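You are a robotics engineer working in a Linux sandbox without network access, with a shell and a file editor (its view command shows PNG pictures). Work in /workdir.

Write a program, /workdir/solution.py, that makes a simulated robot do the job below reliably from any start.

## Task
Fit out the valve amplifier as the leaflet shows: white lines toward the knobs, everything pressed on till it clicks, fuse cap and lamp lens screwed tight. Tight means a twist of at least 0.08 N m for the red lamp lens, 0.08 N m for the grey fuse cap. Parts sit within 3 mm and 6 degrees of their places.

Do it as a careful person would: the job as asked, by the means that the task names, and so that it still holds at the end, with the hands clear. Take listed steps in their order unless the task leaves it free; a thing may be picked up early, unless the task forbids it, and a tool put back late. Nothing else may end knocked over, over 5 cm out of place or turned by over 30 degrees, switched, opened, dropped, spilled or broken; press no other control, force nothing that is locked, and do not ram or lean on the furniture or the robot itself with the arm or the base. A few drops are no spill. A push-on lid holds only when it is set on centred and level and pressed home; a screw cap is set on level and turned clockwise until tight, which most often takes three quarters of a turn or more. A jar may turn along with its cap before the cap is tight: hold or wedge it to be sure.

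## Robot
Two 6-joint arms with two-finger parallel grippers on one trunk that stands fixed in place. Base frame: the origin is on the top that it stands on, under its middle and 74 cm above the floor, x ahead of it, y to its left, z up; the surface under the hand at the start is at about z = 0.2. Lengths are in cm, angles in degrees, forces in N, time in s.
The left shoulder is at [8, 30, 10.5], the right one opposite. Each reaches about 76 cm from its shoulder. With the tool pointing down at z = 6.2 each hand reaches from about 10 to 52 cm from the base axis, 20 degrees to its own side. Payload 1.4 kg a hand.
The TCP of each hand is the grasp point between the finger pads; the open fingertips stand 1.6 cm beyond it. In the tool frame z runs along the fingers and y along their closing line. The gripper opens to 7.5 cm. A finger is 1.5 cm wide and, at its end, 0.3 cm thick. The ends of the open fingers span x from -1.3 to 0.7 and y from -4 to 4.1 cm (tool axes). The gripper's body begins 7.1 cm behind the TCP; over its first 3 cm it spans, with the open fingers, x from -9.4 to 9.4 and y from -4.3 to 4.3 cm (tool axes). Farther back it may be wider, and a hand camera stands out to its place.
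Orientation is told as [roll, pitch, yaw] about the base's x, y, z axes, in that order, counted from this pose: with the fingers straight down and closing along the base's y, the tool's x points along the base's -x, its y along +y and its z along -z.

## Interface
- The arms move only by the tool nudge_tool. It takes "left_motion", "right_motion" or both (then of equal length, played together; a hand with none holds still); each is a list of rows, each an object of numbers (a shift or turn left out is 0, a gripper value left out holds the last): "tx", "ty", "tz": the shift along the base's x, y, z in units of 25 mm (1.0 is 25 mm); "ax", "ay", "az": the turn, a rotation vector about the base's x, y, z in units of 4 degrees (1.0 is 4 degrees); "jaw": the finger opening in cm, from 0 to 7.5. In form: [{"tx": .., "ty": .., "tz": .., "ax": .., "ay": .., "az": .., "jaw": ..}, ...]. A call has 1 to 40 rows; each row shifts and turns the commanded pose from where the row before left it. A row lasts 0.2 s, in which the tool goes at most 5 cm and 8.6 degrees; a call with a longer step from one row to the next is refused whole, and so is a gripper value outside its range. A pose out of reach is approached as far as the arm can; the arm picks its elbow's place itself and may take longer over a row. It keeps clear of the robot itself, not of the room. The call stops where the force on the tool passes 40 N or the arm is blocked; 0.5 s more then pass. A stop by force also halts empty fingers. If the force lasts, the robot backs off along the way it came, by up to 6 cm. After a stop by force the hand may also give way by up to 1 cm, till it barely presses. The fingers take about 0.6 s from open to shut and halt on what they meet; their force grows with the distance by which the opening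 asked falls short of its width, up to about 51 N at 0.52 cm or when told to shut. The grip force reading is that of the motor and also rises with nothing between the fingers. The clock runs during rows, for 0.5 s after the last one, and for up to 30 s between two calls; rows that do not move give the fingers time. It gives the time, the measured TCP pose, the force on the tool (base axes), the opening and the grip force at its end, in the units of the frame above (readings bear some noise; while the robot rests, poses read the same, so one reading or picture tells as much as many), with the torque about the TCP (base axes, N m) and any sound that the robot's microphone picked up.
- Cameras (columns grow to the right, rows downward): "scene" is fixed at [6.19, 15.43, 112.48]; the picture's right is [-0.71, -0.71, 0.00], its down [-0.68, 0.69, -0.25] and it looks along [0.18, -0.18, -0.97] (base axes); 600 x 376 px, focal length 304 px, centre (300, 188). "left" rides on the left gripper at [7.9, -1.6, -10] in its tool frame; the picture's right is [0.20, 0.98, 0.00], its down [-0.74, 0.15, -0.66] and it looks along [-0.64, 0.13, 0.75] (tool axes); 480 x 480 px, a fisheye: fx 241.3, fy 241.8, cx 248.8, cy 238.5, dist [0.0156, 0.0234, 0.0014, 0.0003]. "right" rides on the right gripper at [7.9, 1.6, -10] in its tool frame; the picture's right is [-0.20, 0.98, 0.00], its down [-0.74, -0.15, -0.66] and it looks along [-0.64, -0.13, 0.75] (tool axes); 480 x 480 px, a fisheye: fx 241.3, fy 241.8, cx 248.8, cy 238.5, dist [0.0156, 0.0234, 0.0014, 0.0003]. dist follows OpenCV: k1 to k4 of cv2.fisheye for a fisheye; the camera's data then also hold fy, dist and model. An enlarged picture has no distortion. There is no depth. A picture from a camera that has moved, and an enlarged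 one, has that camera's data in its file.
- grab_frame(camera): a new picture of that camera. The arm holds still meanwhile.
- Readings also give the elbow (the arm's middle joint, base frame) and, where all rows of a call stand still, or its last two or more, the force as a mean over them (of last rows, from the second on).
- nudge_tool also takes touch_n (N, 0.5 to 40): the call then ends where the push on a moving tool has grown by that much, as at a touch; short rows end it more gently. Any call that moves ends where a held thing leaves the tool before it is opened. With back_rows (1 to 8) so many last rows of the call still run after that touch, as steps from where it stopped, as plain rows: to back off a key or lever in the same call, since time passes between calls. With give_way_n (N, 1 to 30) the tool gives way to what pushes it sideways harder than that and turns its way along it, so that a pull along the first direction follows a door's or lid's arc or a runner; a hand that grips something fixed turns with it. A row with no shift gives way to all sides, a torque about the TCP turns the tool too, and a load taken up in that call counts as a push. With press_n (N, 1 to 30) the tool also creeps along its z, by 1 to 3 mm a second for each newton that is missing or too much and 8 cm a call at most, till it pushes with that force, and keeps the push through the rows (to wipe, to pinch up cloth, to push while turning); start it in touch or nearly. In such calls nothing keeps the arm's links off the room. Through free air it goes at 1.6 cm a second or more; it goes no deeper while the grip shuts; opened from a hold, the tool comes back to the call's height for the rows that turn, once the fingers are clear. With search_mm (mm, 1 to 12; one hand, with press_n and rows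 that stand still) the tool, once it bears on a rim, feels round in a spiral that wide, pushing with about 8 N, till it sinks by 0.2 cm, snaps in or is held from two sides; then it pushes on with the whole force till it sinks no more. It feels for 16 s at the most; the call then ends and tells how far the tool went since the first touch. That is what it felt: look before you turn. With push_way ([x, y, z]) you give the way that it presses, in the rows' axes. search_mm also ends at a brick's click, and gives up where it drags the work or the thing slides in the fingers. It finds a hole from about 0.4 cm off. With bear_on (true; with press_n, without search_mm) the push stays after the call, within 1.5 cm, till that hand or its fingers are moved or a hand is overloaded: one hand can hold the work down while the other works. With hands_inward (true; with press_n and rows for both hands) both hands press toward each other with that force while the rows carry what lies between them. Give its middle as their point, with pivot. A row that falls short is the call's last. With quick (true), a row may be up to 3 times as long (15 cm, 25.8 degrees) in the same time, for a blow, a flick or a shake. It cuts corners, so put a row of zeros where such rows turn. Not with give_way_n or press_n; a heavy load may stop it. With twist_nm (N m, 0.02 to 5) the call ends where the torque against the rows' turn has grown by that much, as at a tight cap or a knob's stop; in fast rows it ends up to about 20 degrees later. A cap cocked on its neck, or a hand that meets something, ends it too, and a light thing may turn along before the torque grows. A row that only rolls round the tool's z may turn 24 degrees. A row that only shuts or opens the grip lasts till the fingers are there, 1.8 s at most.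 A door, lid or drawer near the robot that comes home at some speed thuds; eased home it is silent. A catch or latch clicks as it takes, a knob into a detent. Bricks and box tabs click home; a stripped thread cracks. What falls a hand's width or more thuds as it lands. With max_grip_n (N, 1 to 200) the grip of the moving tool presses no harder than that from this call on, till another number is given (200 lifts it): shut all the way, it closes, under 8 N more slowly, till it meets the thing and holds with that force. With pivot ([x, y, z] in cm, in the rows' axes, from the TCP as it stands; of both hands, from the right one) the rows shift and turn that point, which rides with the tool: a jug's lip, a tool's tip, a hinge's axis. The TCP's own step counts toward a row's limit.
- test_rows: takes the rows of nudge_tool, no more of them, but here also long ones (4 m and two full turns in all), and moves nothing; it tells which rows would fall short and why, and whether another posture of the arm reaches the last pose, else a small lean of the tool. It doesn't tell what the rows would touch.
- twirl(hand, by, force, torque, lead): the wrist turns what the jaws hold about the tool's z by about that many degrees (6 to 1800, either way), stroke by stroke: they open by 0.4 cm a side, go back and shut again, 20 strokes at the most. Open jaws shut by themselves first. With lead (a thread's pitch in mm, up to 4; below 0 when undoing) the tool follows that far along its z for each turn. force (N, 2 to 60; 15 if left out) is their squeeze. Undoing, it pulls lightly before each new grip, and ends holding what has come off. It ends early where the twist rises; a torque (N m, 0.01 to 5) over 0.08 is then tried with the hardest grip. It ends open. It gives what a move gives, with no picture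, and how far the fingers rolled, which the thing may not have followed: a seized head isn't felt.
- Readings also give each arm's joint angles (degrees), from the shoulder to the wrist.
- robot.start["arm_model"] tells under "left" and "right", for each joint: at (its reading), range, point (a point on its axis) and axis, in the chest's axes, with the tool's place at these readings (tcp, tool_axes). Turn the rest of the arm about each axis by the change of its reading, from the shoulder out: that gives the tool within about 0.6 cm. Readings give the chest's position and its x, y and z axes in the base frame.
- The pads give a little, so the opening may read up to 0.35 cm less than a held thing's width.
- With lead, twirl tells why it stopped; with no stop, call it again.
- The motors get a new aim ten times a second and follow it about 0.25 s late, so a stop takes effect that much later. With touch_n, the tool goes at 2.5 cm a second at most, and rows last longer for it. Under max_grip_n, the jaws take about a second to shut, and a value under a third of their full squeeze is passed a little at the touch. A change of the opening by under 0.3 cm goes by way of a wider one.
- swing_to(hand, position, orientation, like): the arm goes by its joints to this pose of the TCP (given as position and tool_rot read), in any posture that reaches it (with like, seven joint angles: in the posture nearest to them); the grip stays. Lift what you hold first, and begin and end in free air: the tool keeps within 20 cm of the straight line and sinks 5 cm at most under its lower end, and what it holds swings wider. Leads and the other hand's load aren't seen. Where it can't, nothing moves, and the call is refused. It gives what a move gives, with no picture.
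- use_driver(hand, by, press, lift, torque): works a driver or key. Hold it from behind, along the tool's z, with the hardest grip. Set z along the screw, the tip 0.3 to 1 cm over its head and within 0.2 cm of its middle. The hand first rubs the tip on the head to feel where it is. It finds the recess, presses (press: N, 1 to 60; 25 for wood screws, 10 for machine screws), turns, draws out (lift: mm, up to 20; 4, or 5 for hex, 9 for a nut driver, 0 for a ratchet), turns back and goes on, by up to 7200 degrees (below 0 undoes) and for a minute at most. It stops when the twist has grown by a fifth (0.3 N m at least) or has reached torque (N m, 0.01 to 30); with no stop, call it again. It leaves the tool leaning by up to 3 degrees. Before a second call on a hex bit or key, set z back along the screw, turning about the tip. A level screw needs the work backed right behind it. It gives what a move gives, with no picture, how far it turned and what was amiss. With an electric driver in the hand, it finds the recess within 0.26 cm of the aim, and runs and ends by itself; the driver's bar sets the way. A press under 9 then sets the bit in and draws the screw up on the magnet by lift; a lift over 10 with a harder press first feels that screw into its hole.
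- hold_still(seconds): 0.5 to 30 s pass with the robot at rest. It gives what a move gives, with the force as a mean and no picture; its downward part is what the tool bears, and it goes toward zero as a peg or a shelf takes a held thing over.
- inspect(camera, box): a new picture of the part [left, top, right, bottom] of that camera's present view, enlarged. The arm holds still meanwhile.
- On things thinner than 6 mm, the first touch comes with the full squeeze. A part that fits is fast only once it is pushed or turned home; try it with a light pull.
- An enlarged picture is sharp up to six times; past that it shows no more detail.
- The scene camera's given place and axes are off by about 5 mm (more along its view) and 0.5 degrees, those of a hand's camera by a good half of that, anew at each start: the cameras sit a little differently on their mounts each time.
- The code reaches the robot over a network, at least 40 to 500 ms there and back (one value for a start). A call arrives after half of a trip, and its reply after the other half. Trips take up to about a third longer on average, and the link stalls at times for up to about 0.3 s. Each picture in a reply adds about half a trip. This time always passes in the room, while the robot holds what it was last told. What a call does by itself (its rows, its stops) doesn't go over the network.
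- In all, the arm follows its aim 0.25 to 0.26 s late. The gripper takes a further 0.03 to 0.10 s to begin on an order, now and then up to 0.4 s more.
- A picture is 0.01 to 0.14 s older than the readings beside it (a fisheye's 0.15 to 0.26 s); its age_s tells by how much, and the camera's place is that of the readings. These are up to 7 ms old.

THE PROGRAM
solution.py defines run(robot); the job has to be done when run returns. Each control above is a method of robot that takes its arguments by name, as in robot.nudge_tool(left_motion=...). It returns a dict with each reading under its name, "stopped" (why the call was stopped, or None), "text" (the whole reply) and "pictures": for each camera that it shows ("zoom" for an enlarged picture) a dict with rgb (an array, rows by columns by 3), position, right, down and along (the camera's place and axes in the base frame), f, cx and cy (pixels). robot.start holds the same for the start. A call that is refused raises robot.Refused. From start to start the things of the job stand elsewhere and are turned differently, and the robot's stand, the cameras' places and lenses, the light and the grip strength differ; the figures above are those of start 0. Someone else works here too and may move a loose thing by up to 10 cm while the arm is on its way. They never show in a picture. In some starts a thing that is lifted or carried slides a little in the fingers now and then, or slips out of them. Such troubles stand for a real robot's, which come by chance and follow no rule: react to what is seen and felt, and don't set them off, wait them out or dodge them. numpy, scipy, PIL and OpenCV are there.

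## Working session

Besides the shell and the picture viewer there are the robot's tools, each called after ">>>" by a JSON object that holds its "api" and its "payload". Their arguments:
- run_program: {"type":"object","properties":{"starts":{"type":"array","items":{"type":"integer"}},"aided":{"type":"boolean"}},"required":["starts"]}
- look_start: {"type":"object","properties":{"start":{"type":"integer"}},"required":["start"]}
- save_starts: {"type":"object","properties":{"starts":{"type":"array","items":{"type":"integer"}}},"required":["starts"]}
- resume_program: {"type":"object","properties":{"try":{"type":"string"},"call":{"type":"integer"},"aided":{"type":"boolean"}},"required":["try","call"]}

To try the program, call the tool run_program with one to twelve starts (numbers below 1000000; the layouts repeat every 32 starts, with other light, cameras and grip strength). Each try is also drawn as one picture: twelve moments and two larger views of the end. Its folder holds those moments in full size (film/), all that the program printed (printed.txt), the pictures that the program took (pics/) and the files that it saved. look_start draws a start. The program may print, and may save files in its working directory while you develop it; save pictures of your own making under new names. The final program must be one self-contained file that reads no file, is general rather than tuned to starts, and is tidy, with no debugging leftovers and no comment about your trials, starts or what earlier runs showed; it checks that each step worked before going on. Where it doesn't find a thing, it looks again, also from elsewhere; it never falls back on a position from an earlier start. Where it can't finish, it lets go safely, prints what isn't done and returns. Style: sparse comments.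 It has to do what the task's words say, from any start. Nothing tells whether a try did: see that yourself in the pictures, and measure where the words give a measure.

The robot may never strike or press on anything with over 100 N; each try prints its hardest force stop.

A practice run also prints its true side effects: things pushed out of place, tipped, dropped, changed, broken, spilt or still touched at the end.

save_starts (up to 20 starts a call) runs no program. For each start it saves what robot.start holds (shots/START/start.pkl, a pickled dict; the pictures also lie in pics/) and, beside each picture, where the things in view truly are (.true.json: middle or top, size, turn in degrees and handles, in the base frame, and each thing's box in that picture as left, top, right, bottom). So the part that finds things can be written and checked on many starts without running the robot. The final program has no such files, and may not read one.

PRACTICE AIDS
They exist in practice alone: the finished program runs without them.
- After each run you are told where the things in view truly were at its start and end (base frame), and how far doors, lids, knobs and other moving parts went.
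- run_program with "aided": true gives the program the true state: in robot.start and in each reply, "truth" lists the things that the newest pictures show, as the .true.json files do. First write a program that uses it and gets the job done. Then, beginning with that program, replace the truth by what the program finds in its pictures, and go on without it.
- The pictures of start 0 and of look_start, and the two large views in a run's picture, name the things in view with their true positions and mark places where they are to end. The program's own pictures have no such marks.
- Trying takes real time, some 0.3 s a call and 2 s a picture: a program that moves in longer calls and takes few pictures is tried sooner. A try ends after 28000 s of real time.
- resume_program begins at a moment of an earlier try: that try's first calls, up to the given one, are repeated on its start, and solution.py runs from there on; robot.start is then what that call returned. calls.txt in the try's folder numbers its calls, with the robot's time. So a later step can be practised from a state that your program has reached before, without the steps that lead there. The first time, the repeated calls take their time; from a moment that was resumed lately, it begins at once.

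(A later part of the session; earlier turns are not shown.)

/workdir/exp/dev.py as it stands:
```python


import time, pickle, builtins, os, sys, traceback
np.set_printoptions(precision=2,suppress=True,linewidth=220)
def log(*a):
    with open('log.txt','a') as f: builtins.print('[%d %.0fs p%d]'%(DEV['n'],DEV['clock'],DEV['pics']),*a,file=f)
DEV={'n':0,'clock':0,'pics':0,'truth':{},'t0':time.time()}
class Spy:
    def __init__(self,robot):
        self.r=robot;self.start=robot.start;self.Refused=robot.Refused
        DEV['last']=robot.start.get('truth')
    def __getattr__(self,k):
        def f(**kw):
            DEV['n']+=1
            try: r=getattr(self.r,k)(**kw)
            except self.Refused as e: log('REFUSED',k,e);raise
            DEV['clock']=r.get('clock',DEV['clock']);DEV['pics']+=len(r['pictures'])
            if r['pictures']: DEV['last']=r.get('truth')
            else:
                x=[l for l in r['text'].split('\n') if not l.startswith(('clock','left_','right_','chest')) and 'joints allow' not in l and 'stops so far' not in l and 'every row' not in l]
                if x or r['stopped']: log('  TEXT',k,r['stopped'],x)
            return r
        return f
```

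>>> {"api": "run_program", "payload": {"starts": [79,84,86,71,95,94,88,92,93,70,99,98], "aided": true}}

```text
start 79: the program ran to its end; ended at 1977 s after 1279 calls; force stops 0; side effects: none; picture: runs/033_start79/film.png
truly, at the start (base frame, cm): blue can capacitor middle [31.5, 15.8, 1.9], turned -9.0 degrees; blue can capacitor middle [11.3, 0.9, 4.5], turned -26.0 degrees; small red valve middle [35.3, 12.1, 2.5], turned 36.0 degrees; small red valve middle [58.1, 4.8, 3.9], turned 119.0 degrees; screening can middle [25.3, -50.8, 4.4], turned -10.0 degrees; screening can middle [43.4, -44.8, 4.4], turned 101.0 degrees; big brown valve middle [16.3, -2.7, 2.0], turned 33.0 degrees; big brown valve middle [41.7, 14.1, 2.0], turned -62.0 degrees; tall black valve middle [44.6, 0.5, 5.6], turned -106.0 degrees; grey fuse cap middle [37.0, -56.2, 1.3], turned -149.0 degrees; red lamp lens middle [13.1, -39.7, 1.0], turned -115.0 degrees; big cream knob middle [43.2, -60.5, 1.0], turned -63.0 degrees; small black knob middle [48.4, -46.4, 1.2], turned -12.0 degrees; small black knob middle [25.1, -44.2, 1.2], turned -33.0 degrees; clamp bridge middle [39.0, 24.5, 0.6], turned -93.0 degrees; black test lead middle [20.1, -64.5, 0.4]
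truly, at the end (base frame, cm): white cartridge fuse middle [28.1, -35.0, 7.9], turned 71.0 degrees; blue can capacitor middle [43.0, -26.3, 10.8], turned -91.0 degrees; blue can capacitor middle [43.2, -20.3, 10.8], turned -91.0 degrees; small red valve middle [36.4, -16.5, 10.3], turned -91.0 degrees; small red valve middle [36.5, -10.5, 10.3], turned -93.0 degrees; screening can middle [36.5, -10.5, 10.5], turned 70.0 degrees; screening can middle [36.4, -16.5, 10.5], turned 111.0 degrees; big brown valve middle [36.1, -22.9, 12.2], turned -92.0 degrees; big brown valve middle [24.9, 6.8, 3.9], turned -93.0 degrees; tall black valve middle [35.7, -35.6, 11.4], turned -92.0 degrees; grey fuse cap middle [28.2, -35.0, 8.8], turned -137.0 degrees; red lamp lens middle [28.4, -29.0, 7.3], turned -40.0 degrees; big cream knob middle [28.9, -11.0, 7.6], turned -3.0 degrees; small black knob middle [28.5, -22.8, 7.6], turned -42.0 degrees; small black knob middle [28.7, -17.2, 7.6], turned 59.0 degrees; black plug middle [10.8, -63.2, 0.8], turned 97.0 degrees

start 84: the program ran to its end; ended at 1686 s after 1044 calls; force stops 0; side effects: none; picture: runs/033_start84/film.png
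truly, at the start (base frame, cm): white cartridge fuse middle [25.4, 20.5, 1.8], turned 90.0 degrees; blue can capacitor middle [21.9, 32.4, 4.5], turned 155.0 degrees; blue can capacitor middle [11.1, 12.1, 1.7], turned -158.0 degrees; small red valve middle [18.6, 6.5, 3.9], turned -82.0 degrees; small red valve middle [17.4, 12.7, 3.9], turned -122.0 degrees; screening can middle [42.9, -24.3, 4.4], turned 112.0 degrees; screening can middle [29.3, -23.5, 4.4], turned 107.0 degrees; big brown valve middle [54.9, 26.7, 2.0], turned 141.0 degrees; big brown valve middle [38.2, 20.5, 6.4], turned -99.0 degrees; tall black valve middle [31.7, 15.5, 5.2], turned 92.0 degrees; grey fuse cap middle [13.9, -1.5, 1.2], turned 118.0 degrees; red lamp lens middle [49.4, -13.3, 1.1], turned 97.0 degrees; big cream knob middle [37.1, -23.4, 1.2], turned 86.0 degrees; small black knob middle [44.0, -41.7, 1.0], turned -92.0 degrees; small black knob middle [52.8, -30.2, 1.0], turned -174.0 degrees; white disc clamp middle [32.0, 42.0, 1.0], turned 90.0 degrees
truly, at the end (base frame, cm): white cartridge fuse middle [28.2, -14.8, 7.9], turned 59.0 degrees; blue can capacitor middle [42.8, 0.5, 10.8], turned -89.0 degrees; blue can capacitor middle [42.8, -5.5, 10.8], turned -90.0 degrees; small red valve middle [35.8, 10.1, 10.3], turned -91.0 degrees; small red valve middle [35.8, 4.1, 10.3], turned -89.0 degrees; screening can middle [35.8, 4.1, 10.5], turned 152.0 degrees; screening can middle [35.8, 10.1, 10.5], turned -173.0 degrees; big brown valve middle [54.9, 26.7, 2.0], turned 141.0 degrees; big brown valve middle [35.8, -2.3, 12.2], turned -91.0 degrees; tall black valve middle [35.8, -15.1, 11.4], turned -90.0 degrees; grey fuse cap middle [28.2, -14.7, 8.8],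 turned 109.0 degrees; red lamp lens middle [28.2, -8.7, 7.3], turned 116.0 degrees; big cream knob middle [28.2, 9.3, 7.6], turned 160.0 degrees; small black knob middle [28.2, 3.1, 7.6], turned -4.0 degrees; small black knob middle [28.2, -2.5, 7.6], turned -35.0 degrees; green plug middle [10.7, -60.3, 0.8], turned 90.0 degrees

start 86: the program ran to its end; ended at 1809 s after 1062 calls; force stops 0; side effects: none; picture: runs/033_start86/film.png
truly, at the start (base frame, cm): blue can capacitor middle [31.9, 3.3, 4.5], turned 88.0 degrees; blue can capacitor middle [16.4, -11.4, 1.7], turned -89.0 degrees; small red valve middle [8.5, -9.9, 3.9], turned 157.0 degrees; small red valve middle [25.4, -3.1, 4.5], turned -82.0 degrees; screening can middle [26.2, -55.4, 4.4], turned -118.0 degrees; screening can middle [46.6, -61.2, 4.4], turned 111.0 degrees; big brown valve middle [51.0, 5.7, 2.0], turned 142.0 degrees; big brown valve middle [38.2, -9.5, 6.4], turned -99.0 degrees; tall black valve middle [17.9, -21.6, 1.7], turned 44.0 degrees; grey fuse cap middle [11.5, -50.3, 1.2], turned -70.0 degrees; red lamp lens middle [39.9, -61.9, 1.1], turned 4.0 degrees; big cream knob middle [17.9, -42.6, 1.0], turned -89.0 degrees; small black knob middle [17.9, -49.2, 1.0], turned -167.0 degrees; small black knob middle [20.4, -68.6, 1.2], turned 63.0 degrees; amplifier chassis middle [35.0, -32.5, 6.6], turned -90.0 degrees; drive frame middle [34.8, 34.0, 2.9], turned -90.0 degrees
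truly, at the end (base frame, cm): white cartridge fuse middle [28.1, -44.7, 7.9], turned -19.0 degrees; blue can capacitor middle [42.8, -29.5, 10.8], turned -90.0 degrees; blue can capacitor middle [42.8, -35.5, 10.8], turned -90.0 degrees; small red valve middle [35.8, -25.9, 10.3], turned -90.0 degrees; screening can middle [35.8, -19.9, 10.5], turned -48.0 degrees; screening can middle [35.8, -25.9, 10.5], turned 160.0 degrees; big brown valve middle [35.8, -38.9, 12.2], turned -93.0 degrees; big brown valve middle [35.8, -32.3, 12.2], turned -90.0 degrees; tall black valve middle [35.8, -45.1, 11.4], turned -90.0 degrees; grey fuse cap middle [28.2, -44.7, 8.8], turned 12.0 degrees; red lamp lens middle [28.2, -38.7, 7.3], turned -48.0 degrees; big cream knob middle [28.2, -20.7, 7.6], turned -78.0 degrees; small black knob middle [28.2, -32.5, 7.6], turned 173.0 degrees; small black knob middle [28.2, -26.9, 7.6], turned 113.0 degrees; black plug middle [10.7, -72.7, 0.8], turned 90.0 degrees; black test lead middle [20.1, -74.5, 0.4]

start 71: the program ran to its end; ended at 1754 s after 941 calls; force stops 0; side effects: none; picture: runs/033_start71/film.png
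truly, at the start (base frame, cm): white cartridge fuse middle [25.4, 20.5, 1.8], turned 90.0 degrees; blue can capacitor middle [17.7, 34.0, 4.5], turned -157.0 degrees; blue can capacitor middle [32.2, 15.7, 4.7], turned 1.0 degrees; small red valve middle [51.7, 32.1, 3.9], turned 81.0 degrees; small red valve middle [32.2, 32.5, 3.9], turned -136.0 degrees; screening can middle [34.0, -32.9, 4.4], turned 130.0 degrees; screening can middle [45.4, -32.4, 4.4], turned -74.0 degrees; big brown valve middle [41.8, 34.6, 2.1], turned -91.0 degrees; big brown valve middle [38.2, 20.5, 6.4], turned -99.0 degrees; tall black valve middle [9.6, 14.0, 1.6], turned -108.0 degrees; grey fuse cap middle [24.1, -26.1, 1.3], turned -104.0 degrees; red lamp lens middle [58.8, -29.0, 1.0], turned -30.0 degrees; big cream knob middle [40.6, -39.1, 1.0], turned -70.0 degrees; small black knob middle [25.5, -38.7, 1.2], turned -158.0 degrees; small black knob middle [44.8, -24.3, 1.2], turned 2.0 degrees; white disc clamp middle [32.0, 42.0, 1.0], turned 90.0 degrees
truly, at the end (base frame, cm): white cartridge fuse middle [28.2, -14.7, 7.9], turned 50.0 degrees; blue can capacitor middle [42.8, -5.5, 10.8], turned -90.0 degrees; blue can capacitor middle [42.8, 0.5, 10.8], turned -89.0 degrees; small red valve middle [35.8, 4.1, 10.3], turned -91.0 degrees; screening can middle [35.8, 4.1, 10.5], turned 160.0 degrees; screening can middle [35.8, 10.1, 10.5], turned -13.0 degrees; big brown valve middle [35.8, -8.9, 12.2], turned -90.0 degrees; big brown valve middle [35.8, -2.3, 12.2], turned -91.0 degrees; tall black valve middle [35.8, -15.1, 11.4], turned -91.0 degrees; grey fuse cap middle [28.2, -14.7, 8.8], turned -134.0 degrees; red lamp lens middle [28.2, -8.7, 7.3],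 turned -66.0 degrees; big cream knob middle [28.2, 9.3, 7.6], turned -30.0 degrees; small black knob middle [28.2, -2.5, 7.6], turned -8.0 degrees; small black knob middle [28.2, 3.1, 7.6], turned 62.0 degrees; amplifier board jig middle [12.0, -77.0, 2.7], turned -90.0 degrees; grey gear middle [25.0, 51.2, 0.9], turned 90.0 degrees

start 95: the program ran to its end; ended at 2164 s after 1098 calls; force stops 0; side effects: none; picture: runs/033_start95/film.png
truly, at the start (base frame, cm): blue can capacitor middle [19.4, 11.0, 4.5], turned -43.0 degrees; blue can capacitor middle [17.6, -4.4, 4.5], turned -98.0 degrees; small red valve middle [6.8, 21.0, 5.0], turned -84.0 degrees; small red valve middle [55.0, 18.8, 1.5], turned 91.0 degrees; screening can middle [45.3, -36.1, 4.4], turned -63.0 degrees; screening can middle [35.4, -42.4, 4.4], turned 47.0 degrees; big brown valve middle [34.8, 24.8, 2.1], turned 80.0 degrees; big brown valve middle [38.2, 10.5, 6.4], turned -99.0 degrees; tall black valve middle [4.4, 11.8, 1.6], turned -70.0 degrees; grey fuse cap middle [14.5, -24.9, 1.2], turned -42.0 degrees; red lamp lens middle [45.7, -51.0, 1.0], turned 57.0 degrees; big cream knob middle [42.9, -44.0, 1.2], turned -78.0 degrees; small black knob middle [29.4, -40.1, 1.2], turned -132.0 degrees; small black knob middle [29.3, -33.0, 1.2], turned 107.0 degrees; clamp bridge middle [39.0, 34.5, 0.6], turned -93.0 degrees; front bezel middle [46.0, 34.5, 1.6], turned -88.0 degrees
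truly, at the end (base frame, cm): white cartridge fuse middle [28.2, -24.7, 7.9], turned 31.0 degrees; blue can capacitor middle [42.8, -9.5, 10.8], turned -90.0 degrees; blue can capacitor middle [42.8, -15.5, 10.8], turned -90.0 degrees; small red valve middle [8.8, 22.0, 5.0], turned -85.0 degrees; screening can middle [35.8, 0.1, 10.5], turned -14.0 degrees; screening can middle [35.5, -42.5, 4.4], turned 49.0 degrees; big brown valve middle [35.8, -18.9, 12.2], turned -91.0 degrees; big brown valve middle [35.8, -12.3, 12.2], turned -90.0 degrees; tall black valve middle [35.8, -25.1, 11.4], turned -91.0 degrees; grey fuse cap middle [28.2, -24.7, 8.8], turned -2.0 degrees; red lamp lens middle [28.2, -18.7, 7.3], turned 147.0 degrees; big cream knob middle [28.2, -0.7, 7.6], turned -30.0 degrees; small black knob middle [28.2, -6.9, 7.6], turned -73.0 degrees; small black knob middle [28.2, -12.5, 7.6], turned -112.0 degrees; blue plug middle [10.7, -59.7, 0.8], turned 90.0 degrees; blue plug middle [10.7, -63.3, 0.8], turned 90.0 degrees

start 94: the program ran to its end; ended at 1653 s after 1040 calls; force stops 0; side effects: none; picture: runs/033_start94/film.png
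truly, at the start (base frame, cm): blue can capacitor middle [36.1, 26.5, 4.6], turned 127.0 degrees; blue can capacitor middle [8.0, 11.4, 4.5], turned -76.0 degrees; small red valve middle [19.2, 23.4, 3.9], turned 1.0 degrees; small red valve middle [20.7, 7.1, 4.1], turned -3.0 degrees; screening can middle [17.3, -29.7, 4.3], turned -159.0 degrees; big brown valve middle [59.0, 24.0, 2.0], turned 163.0 degrees; big brown valve middle [11.5, -8.7, 2.0], turned 55.0 degrees; tall black valve middle [44.6, 10.5, 5.6], turned -106.0 degrees; grey fuse cap middle [33.6, -48.1, 1.3], turned -8.0 degrees; red lamp lens middle [26.9, -35.3, 1.1], turned -168.0 degrees; big cream knob middle [57.3, -43.4, 1.0], turned 107.0 degrees; small black knob middle [15.9, -17.9, 1.0], turned 131.0 degrees; small black knob middle [14.5, -23.8, 1.0], turned -67.0 degrees; clamp bridge middle [39.0, 34.5, 0.6], turned -93.0 degrees; front bezel middle [46.0, 34.5, 1.6], turned -88.0 degrees; white disc clamp middle [32.0, 32.0, 1.0], turned 90.0 degrees
truly, at the end (base frame, cm): white cartridge fuse middle [28.2, -24.7, 7.9], turned 69.0 degrees; blue can capacitor middle [42.8, -15.5, 10.8], turned -90.0 degrees; blue can capacitor middle [42.8, -9.5, 10.8], turned -91.0 degrees; small red valve middle [35.8, -5.9, 10.3], turned -89.0 degrees; small red valve middle [35.8, 0.1, 10.3], turned -90.0 degrees; screening can middle [35.8, -5.9, 10.5], turned -129.0 degrees; screening can middle [35.8, 0.1, 10.5], turned 23.0 degrees; big brown valve middle [35.8, -18.9, 12.2], turned -90.0 degrees; big brown valve middle [35.8, -12.3, 12.2], turned -90.0 degrees; tall black valve middle [35.8, -25.1, 11.4], turned -88.0 degrees; grey fuse cap middle [28.2, -24.7, 8.8], turned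 71.0 degrees; red lamp lens middle [28.2, -18.7, 7.3], turned -39.0 degrees; big cream knob middle [28.2, -0.7, 7.6], turned 172.0 degrees; small black knob middle [28.2, -6.9, 7.6], turned -139.0 degrees; small black knob middle [28.2, -12.5, 7.6], turned -17.0 degrees; blue plug middle [10.7, -59.7, 0.8], turned 90.0 degrees

start 88: the program ran to its end; ended at 1770 s after 1019 calls; force stops 0; side effects: none; picture: runs/033_start88/film.png
truly, at the start (base frame, cm): white cartridge fuse middle [25.4, 25.5, 1.8], turned 90.0 degrees; blue can capacitor middle [32.0, 40.0, 4.6], turned -12.0 degrees; blue can capacitor middle [5.7, 13.2, 4.5], turned 28.0 degrees; small red valve middle [15.9, 13.8, 3.9], turned 35.0 degrees; small red valve middle [62.6, 37.7, 3.9], turned 114.0 degrees; screening can middle [8.3, -4.2, 4.3], turned 162.0 degrees; big brown valve middle [56.1, 35.6, 2.0], turned -132.0 degrees; big brown valve middle [38.2, 25.5, 6.4], turned -99.0 degrees; tall black valve middle [44.6, 25.5, 5.6], turned -106.0 degrees; grey fuse cap middle [13.5, 6.9, 1.2], turned -4.0 degrees; red lamp lens middle [32.4, -22.9, 1.1], turned 61.0 degrees; big cream knob middle [3.6, -10.9, 1.0], turned 151.0 degrees; small black knob middle [16.8, -8.8, 1.0], turned 175.0 degrees; small black knob middle [39.3, -18.0, 1.2], turned -91.0 degrees; yellow gear middle [25.0, 43.2, 0.9], turned 90.0 degrees; white disc clamp middle [32.0, 47.0, 1.0], turned 90.0 degrees
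truly, at the end (base frame, cm): blue can capacitor middle [42.8, 5.5, 10.8], turned -90.0 degrees; blue can capacitor middle [42.8, -0.5, 10.8], turned -90.0 degrees; small red valve middle [35.8, 15.1, 10.3], turned -89.0 degrees; small red valve middle [35.8, 9.1, 10.3], turned -90.0 degrees; screening can middle [35.8, 15.1, 10.5], turned 133.0 degrees; screening can middle [35.8, 9.1, 10.5], turned 142.0 degrees; big brown valve middle [35.8, -3.9, 12.2], turned -90.0 degrees; big brown valve middle [35.8, 2.7, 12.2], turned -90.0 degrees; tall black valve middle [35.8, -10.1, 11.4], turned -90.0 degrees; grey fuse cap middle [28.2, -9.7, 8.8], turned -6.0 degrees; red lamp lens middle [28.2, -3.7, 7.3], turned 133.0 degrees; big cream knob middle [28.2, 14.3, 7.6], turned -167.0 degrees; small black knob middle [28.2, 8.1, 7.6], turned -157.0 degrees; small black knob middle [28.2, 2.5, 7.6], turned -72.0 degrees; test supply middle [25.0, -62.8, 3.0], turned -90.0 degrees; grey gear middle [25.0, 56.2, 0.9], turned 90.0 degrees

start 92: the program ran to its end; ended at 1733 s after 1103 calls; force stops 0; side effects: none; picture: runs/033_start92/film.png
truly, at the start (base frame, cm): white cartridge fuse middle [25.4, 15.5, 1.8], turned 90.0 degrees; blue can capacitor middle [55.9, 23.7, 1.7], turned -89.0 degrees; blue can capacitor middle [14.3, 24.9, 4.5], turned 54.0 degrees; small red valve middle [9.5, 16.4, 3.9], turned -94.0 degrees; small red valve middle [55.7, 32.4, 1.5], turned -49.0 degrees; screening can middle [14.3, -12.4, 4.3], turned 102.0 degrees; screening can middle [20.7, -36.7, 4.4], turned 14.0 degrees; big brown valve middle [43.3, 27.7, 2.0], turned 87.0 degrees; big brown valve middle [38.2, 15.5, 6.4], turned -99.0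 degrees; tall black valve middle [11.3, 11.8, 1.6], turned -16.0 degrees; grey fuse cap middle [18.6, -5.2, 1.2], turned 109.0 degrees; red lamp lens middle [40.5, -38.2, 1.1], turned -48.0 degrees; big cream knob middle [33.1, -35.0, 1.2], turned -64.0 degrees; small black knob middle [23.2, -31.2, 1.2], turned 94.0 degrees; small black knob middle [48.4, -41.4, 1.2], turned 75.0 degrees; clamp bridge middle [39.0, 39.5, 0.6], turned -93.0 degrees
truly, at the end (base frame, cm): blue can capacitor middle [42.8, -10.5, 10.8], turned -90.0 degrees; blue can capacitor middle [42.8, -4.5, 10.8], turned -91.0 degrees; small red valve middle [35.8, -0.9, 10.3], turned -90.0 degrees; screening can middle [35.8, 5.1, 10.5], turned 142.0 degrees; screening can middle [35.8, -0.9, 10.5], turned 15.0 degrees; big brown valve middle [35.8, -13.9, 12.2], turned -90.0 degrees; big brown valve middle [35.8, -7.3, 12.2], turned -91.0 degrees; tall black valve middle [35.8, -20.1, 11.4], turned -89.0 degrees; grey fuse cap middle [28.2, -19.7, 8.8], turned 108.0 degrees; red lamp lens middle [28.2, -13.7, 7.3], turned 54.0 degrees; big cream knob middle [28.2, 4.3, 7.6], turned -35.0 degrees; small black knob middle [28.2, -7.5, 7.6], turned -126.0 degrees; small black knob middle [28.2, -1.9, 7.6], turned 122.0 degrees; blue plug middle [10.7, -58.3, 0.8], turned 90.0 degrees; green plug middle [10.7, -61.7, 0.8], turned 90.0 degrees; blue plug middle [10.7, -54.7, 0.8], turned 90.0 degrees

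start 93: the program ran to its end; ended at 4182 s after 2805 calls; force stops 1, the hardest at 40 N; side effects: none; picture: runs/033_start93/film.png
truly, at the start (base frame, cm): white cartridge fuse middle [25.4, 20.5, 1.8], turned 90.0 degrees; blue can capacitor middle [29.3, 32.4, 4.5], turned -173.0 degrees; blue can capacitor middle [52.7, 23.0, 4.5], turned -138.0 degrees; small red valve middle [18.9, -2.8, 3.9], turned -112.0 degrees; small red valve middle [7.4, 3.0, 3.9], turned 93.0 degrees; screening can middle [31.4, -27.1, 4.4], turned -172.0 degrees; screening can middle [13.1, -16.4, 4.3], turned -124.0 degrees; big brown valve middle [37.7, 32.4, 2.0], turned 99.0 degrees; big brown valve middle [38.2, 20.5, 6.4], turned -99.0 degrees; tall black valve middle [57.7, 38.1, 1.7], turned 40.0 degrees; grey fuse cap middle [50.3, -29.7, 1.3], turned 139.0 degrees; red lamp lens middle [13.2, 1.7, 1.0], turned 113.0 degrees; big cream knob middle [38.5, -35.6, 1.2], turned 161.0 degrees; small black knob middle [37.6, -29.2, 1.2], turned 24.0 degrees; small black knob middle [55.1, -33.7, 1.0], turned -7.0 degrees; white disc clamp middle [32.0, 42.0, 1.0], turned 90.0 degrees
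truly, at the end (base frame, cm): white cartridge fuse middle [25.4, 20.5, 1.8], turned 90.0 degrees; blue can capacitor middle [42.8, 0.5, 10.8], turned -90.0 degrees; blue can capacitor middle [42.8, -5.5, 10.8], turned -91.0 degrees; small red valve middle [35.8, 10.1, 10.3], turned -90.0 degrees; small red valve middle [35.8, 4.1, 10.3], turned -90.0 degrees; screening can middle [31.4, -27.1, 4.4], turned -172.0 degrees; screening can middle [35.8, 10.1, 10.5], turned -34.0 degrees; big brown valve middle [35.8, -8.9, 12.2], turned -88.0 degrees; big brown valve middle [35.8, -2.3, 12.2], turned -90.0 degrees; tall black valve middle [14.6, -7.8, 1.6], turned 0.0 degrees; grey fuse cap middle [50.3, -29.7, 1.3], turned 139.0 degrees; red lamp lens middle [13.2, 1.7, 1.0], turned 113.0 degrees; big cream knob middle [38.5, -35.6, 1.2], turned 161.0 degrees; small black knob middle [37.6, -29.2, 1.2], turned 24.0 degrees; small black knob middle [55.1, -33.7, 1.0], turned -7.0 degrees; green plug middle [10.7, -56.7, 0.8], turned 90.0 degrees

start 70: the program ran to its end; ended at 1673 s after 959 calls; force stops 0; side effects: none; picture: runs/033_start70/film.png
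truly, at the start (base frame, cm): blue can capacitor middle [16.6, -13.6, 4.5], turned -25.0 degrees; blue can capacitor middle [5.6, -11.7, 4.5], turned -108.0 degrees; small red valve middle [30.9, 12.5, 3.9], turned 59.0 degrees; small red valve middle [12.8, 0.1, 3.9], turned -5.0 degrees; screening can middle [29.5, -63.3, 4.4], turned 117.0 degrees; screening can middle [57.2, -60.1, 4.3], turned 11.0 degrees; big brown valve middle [44.6, 6.9, 6.4], turned -78.0 degrees; big brown valve middle [54.2, 9.2, 2.0], turned -45.0 degrees; tall black valve middle [44.1, 12.9, 1.6], turned 89.0 degrees; grey fuse cap middle [48.7, -50.2, 1.3], turned 13.0 degrees; red lamp lens middle [13.0, -54.5, 1.0], turned -13.0 degrees; big cream knob middle [36.1, -52.3, 1.2], turned 72.0 degrees; small black knob middle [13.1, -23.9, 1.0], turned 84.0 degrees; small black knob middle [14.3, -35.2, 1.0], turned -118.0 degrees; black test lead middle [20.1, -64.5, 0.4]; clamp bridge middle [39.0, 24.5, 0.6], turned -93.0 degrees
truly, at the end (base frame, cm): white cartridge fuse middle [28.2, -34.7, 7.9], turned -17.0 degrees; blue can capacitor middle [42.8, -19.5, 10.8], turned -90.0 degrees; blue can capacitor middle [42.8, -25.5, 10.8], turned -90.0 degrees; small red valve middle [35.8, -9.9, 10.3], turned -92.0 degrees; small red valve middle [35.8, -15.9, 10.3], turned -90.0 degrees; screening can middle [35.8, -9.9, 10.5], turned -163.0 degrees; screening can middle [35.8, -15.9, 10.5], turned 61.0 degrees; big brown valve middle [35.8, -22.3, 12.2], turned -90.0 degrees; big brown valve middle [35.8, -28.9, 12.2], turned -89.0 degrees; tall black valve middle [35.8, -35.1, 11.4], turned -91.0 degrees; grey fuse cap middle [28.2, -34.7, 8.8], turned 17.0 degrees; red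 lamp lens middle [28.2, -28.7, 7.3], turned -31.0 degrees; big cream knob middle [28.2, -10.7, 7.6], turned 131.0 degrees; small black knob middle [28.2, -22.5, 7.6], turned 146.0 degrees; small black knob middle [28.2, -16.9, 7.6], turned -130.0 degrees; black plug middle [10.7, -62.7, 0.8], turned 90.0 degrees

start 99: the program ran to its end; ended at 2003 s after 1197 calls; force stops 0; side effects: none; picture: runs/033_start99/film.png
truly, at the start (base frame, cm): blue can capacitor middle [38.2, 16.9, 5.0], turned -84.0 degrees; blue can capacitor middle [39.3, 24.6, 4.6], turned 31.0 degrees; small red valve middle [33.0, 24.9, 4.1], turned 31.0 degrees; small red valve middle [15.0, 15.5, 3.9], turned -95.0 degrees; screening can middle [13.1, -38.0, 4.3], turned -66.0 degrees; screening can middle [49.8, -40.5, 4.4], turned 7.0 degrees; big brown valve middle [58.9, 20.8, 2.0], turned 83.0 degrees; big brown valve middle [13.0, 6.6, 2.0], turned -4.0 degrees; tall black valve middle [53.3, 12.3, 1.7], turned 97.0 degrees; grey fuse cap middle [43.9, -39.4, 1.3], turned 149.0 degrees; red lamp lens middle [14.8, -27.9, 1.0], turned 11.0 degrees; big cream knob middle [44.3, -56.0, 1.0], turned -157.0 degrees; small black knob middle [10.5, -12.6, 1.0], turned 26.0 degrees; small black knob middle [35.0, -41.2, 1.2], turned 84.0 degrees; black test lead middle [20.1, -54.5, 0.4]; clamp bridge middle [39.0, 34.5, 0.6], turned -93.0 degrees
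truly, at the end (base frame, cm): white cartridge fuse middle [28.2, -24.7, 7.9], turned 73.0 degrees; blue can capacitor middle [42.8, -9.5, 10.8], turned -91.0 degrees; blue can capacitor middle [42.8, -15.5, 10.8], turned -90.0 degrees; small red valve middle [35.8, 0.1, 10.3], turned -89.0 degrees; small red valve middle [35.8, -5.9, 10.3], turned -91.0 degrees; screening can middle [13.1, -38.0, 4.3], turned -66.0 degrees; screening can middle [35.8, 0.1, 10.5], turned 69.0 degrees; big brown valve middle [35.8, -18.9, 12.2], turned -90.0 degrees; big brown valve middle [35.8, -12.3, 12.2], turned -90.0 degrees; tall black valve middle [35.8, -25.1, 11.4], turned -91.0 degrees; grey fuse cap middle [28.2, -24.7, 8.8], turned 118.0 degrees; red lamp lens middle [10.0, -33.5, 1.0], turned 14.0 degrees; big cream knob middle [28.2, -0.7, 7.6], turned -47.0 degrees; small black knob middle [28.2, -12.5, 7.6], turned 47.0 degrees; small black knob middle [28.2, -6.9, 7.6], turned 142.0 degrees; blue plug middle [10.7, -59.7, 0.8], turned 90.0 degrees

start 98: the program ran to its end; ended at 1923 s after 1053 calls; force stops 0; side effects: none; picture: runs/033_start98/film.png
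truly, at the start (base frame, cm): white cartridge fuse middle [25.4, 20.5, 1.8], turned 90.0 degrees; blue can capacitor middle [21.6, 37.4, 1.9], turned -2.0 degrees; blue can capacitor middle [4.5, 16.5, 4.5], turned -34.0 degrees; small red valve middle [60.5, 27.0, 3.9], turned 157.0 degrees; small red valve middle [10.9, -4.4, 3.9], turned 120.0 degrees; screening can middle [13.2, -17.8, 4.3], turned 21.0 degrees; screening can middle [40.0, -23.4, 4.4], turned 80.0 degrees; big brown valve middle [34.4, 33.1, 2.0], turned 87.0 degrees; big brown valve middle [49.7, 32.6, 2.0], turned -73.0 degrees; tall black valve middle [44.6, 20.5, 5.6], turned -106.0 degrees; grey fuse cap middle [19.3, -11.5, 1.2], turned -54.0 degrees; red lamp lens middle [34.1, -22.6, 1.1], turned -179.0 degrees; big cream knob middle [41.9, -35.1, 1.2], turned -172.0 degrees; small black knob middle [51.3, -35.0, 1.1], turned -7.0 degrees; small black knob middle [49.3, -14.9, 1.2], turned 3.0 degrees; white disc clamp middle [32.0, 42.0, 1.0], turned 90.0 degrees
truly, at the end (base frame, cm): white cartridge fuse middle [28.1, -14.7, 7.9], turned 59.0 degrees; blue can capacitor middle [42.8, -5.5, 10.8], turned -89.0 degrees; blue can capacitor middle [42.8, 0.5, 10.8], turned -90.0 degrees; screening can middle [35.8, 4.1, 10.5], turned 102.0 degrees; screening can middle [35.8, 10.1, 10.5], turned 141.0 degrees; big brown valve middle [35.8, -2.3, 12.2], turned -90.0 degrees; big brown valve middle [35.8, -8.9, 12.2], turned -89.0 degrees; tall black valve middle [35.8, -15.1, 11.4], turned -90.0 degrees; grey fuse cap middle [28.2, -14.7, 8.8], turned -36.0 degrees; red lamp lens middle [28.2, -8.7, 7.3], turned -29.0 degrees; big cream knob middle [28.2, 9.3, 7.6], turned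 -143.0 degrees; small black knob middle [28.2, 3.1, 7.6], turned 13.0 degrees; small black knob middle [28.2, -2.5, 7.6], turned 33.0 degrees; green plug middle [10.7, -60.3, 0.8], turned 90.0 degrees; blue plug middle [10.7, -53.3, 0.8], turned 90.0 degrees; green test lead middle [20.1, -58.5, 0.4]
```

```bash
cd /workdir; ls; wc -l src/*.py; ls runs | tail -15; cat tools/ev.sh; cat mk.sh
```

```text
exp
mk.sh
pics
runs
shots
solution.py
src
start0
tools
   310 src/arm.py
   101 src/bench.py
    93 src/berths.py
    89 src/cam.py
   206 src/find.py
   466 src/job.py
   119 src/kin.py
    94 src/parts.py
   214 src/plan.py
   133 src/room.py
    68 src/route.py
   115 src/scout.py
   155 src/shape.py
   212 src/station.py
  2375 total
032_start86
032_start89
032_start91
033_start70
033_start71
033_start79
033_start84
033_start86
033_start88
033_start92
033_start93
033_start94
033_start95
033_start98
033_start99
for r in "$@"; do echo "== $r"; grep -E "FOUND|SNAG|SEATED|FAILED|CRASH|END|TEXT|press False|put down|REFUSED" runs/$r/log.txt | grep -v "heard: snap'\]\|torque grew" | sed -E 's/^\[([0-9]+) [0-9]+s p[0-9]+\]/\1/; s/ +/ /g; s/-?\.00?\b/.0/g; s/(; )?the commanded pose.*//; s/TEXT nudge_tool//; s/out of reach, approached as far as the arm can//; s/\(the readings are from after the stop\)//' | grep -vE "SEATED \w+ \[\.0 \.0 (\.0|-\.3)\] yaw -?[012]?(\.0)? ?tilt 0 fitted True" | awk '/FOUND/{s=$1" FOUND";for(i=3;i<=NF;i++){if($i~/\?/)s=s" "$i; if($i~/^ERR/)s=s" "$(i-3)" "$(i-2)" "$(i-1)" "$i" "$(i+1)" "$(i+2)};print s;next}{print}' | cut -c1-${W:-150} | head -${N:-40}; done
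cd /workdir; cat src/kin.py src/cam.py src/bench.py src/room.py src/shape.py src/arm.py src/route.py src/parts.py src/berths.py src/find.py src/station.py src/plan.py src/scout.py src/job.py > /tmp/core.py
cat /tmp/core.py exp/shapes0.py exp/dev.py exp/dev2.py > /tmp/lib1.py
cat /tmp/lib1.py $1 > solution.py; python3 -c "import ast;ast.parse(open('solution.py').read())"
```

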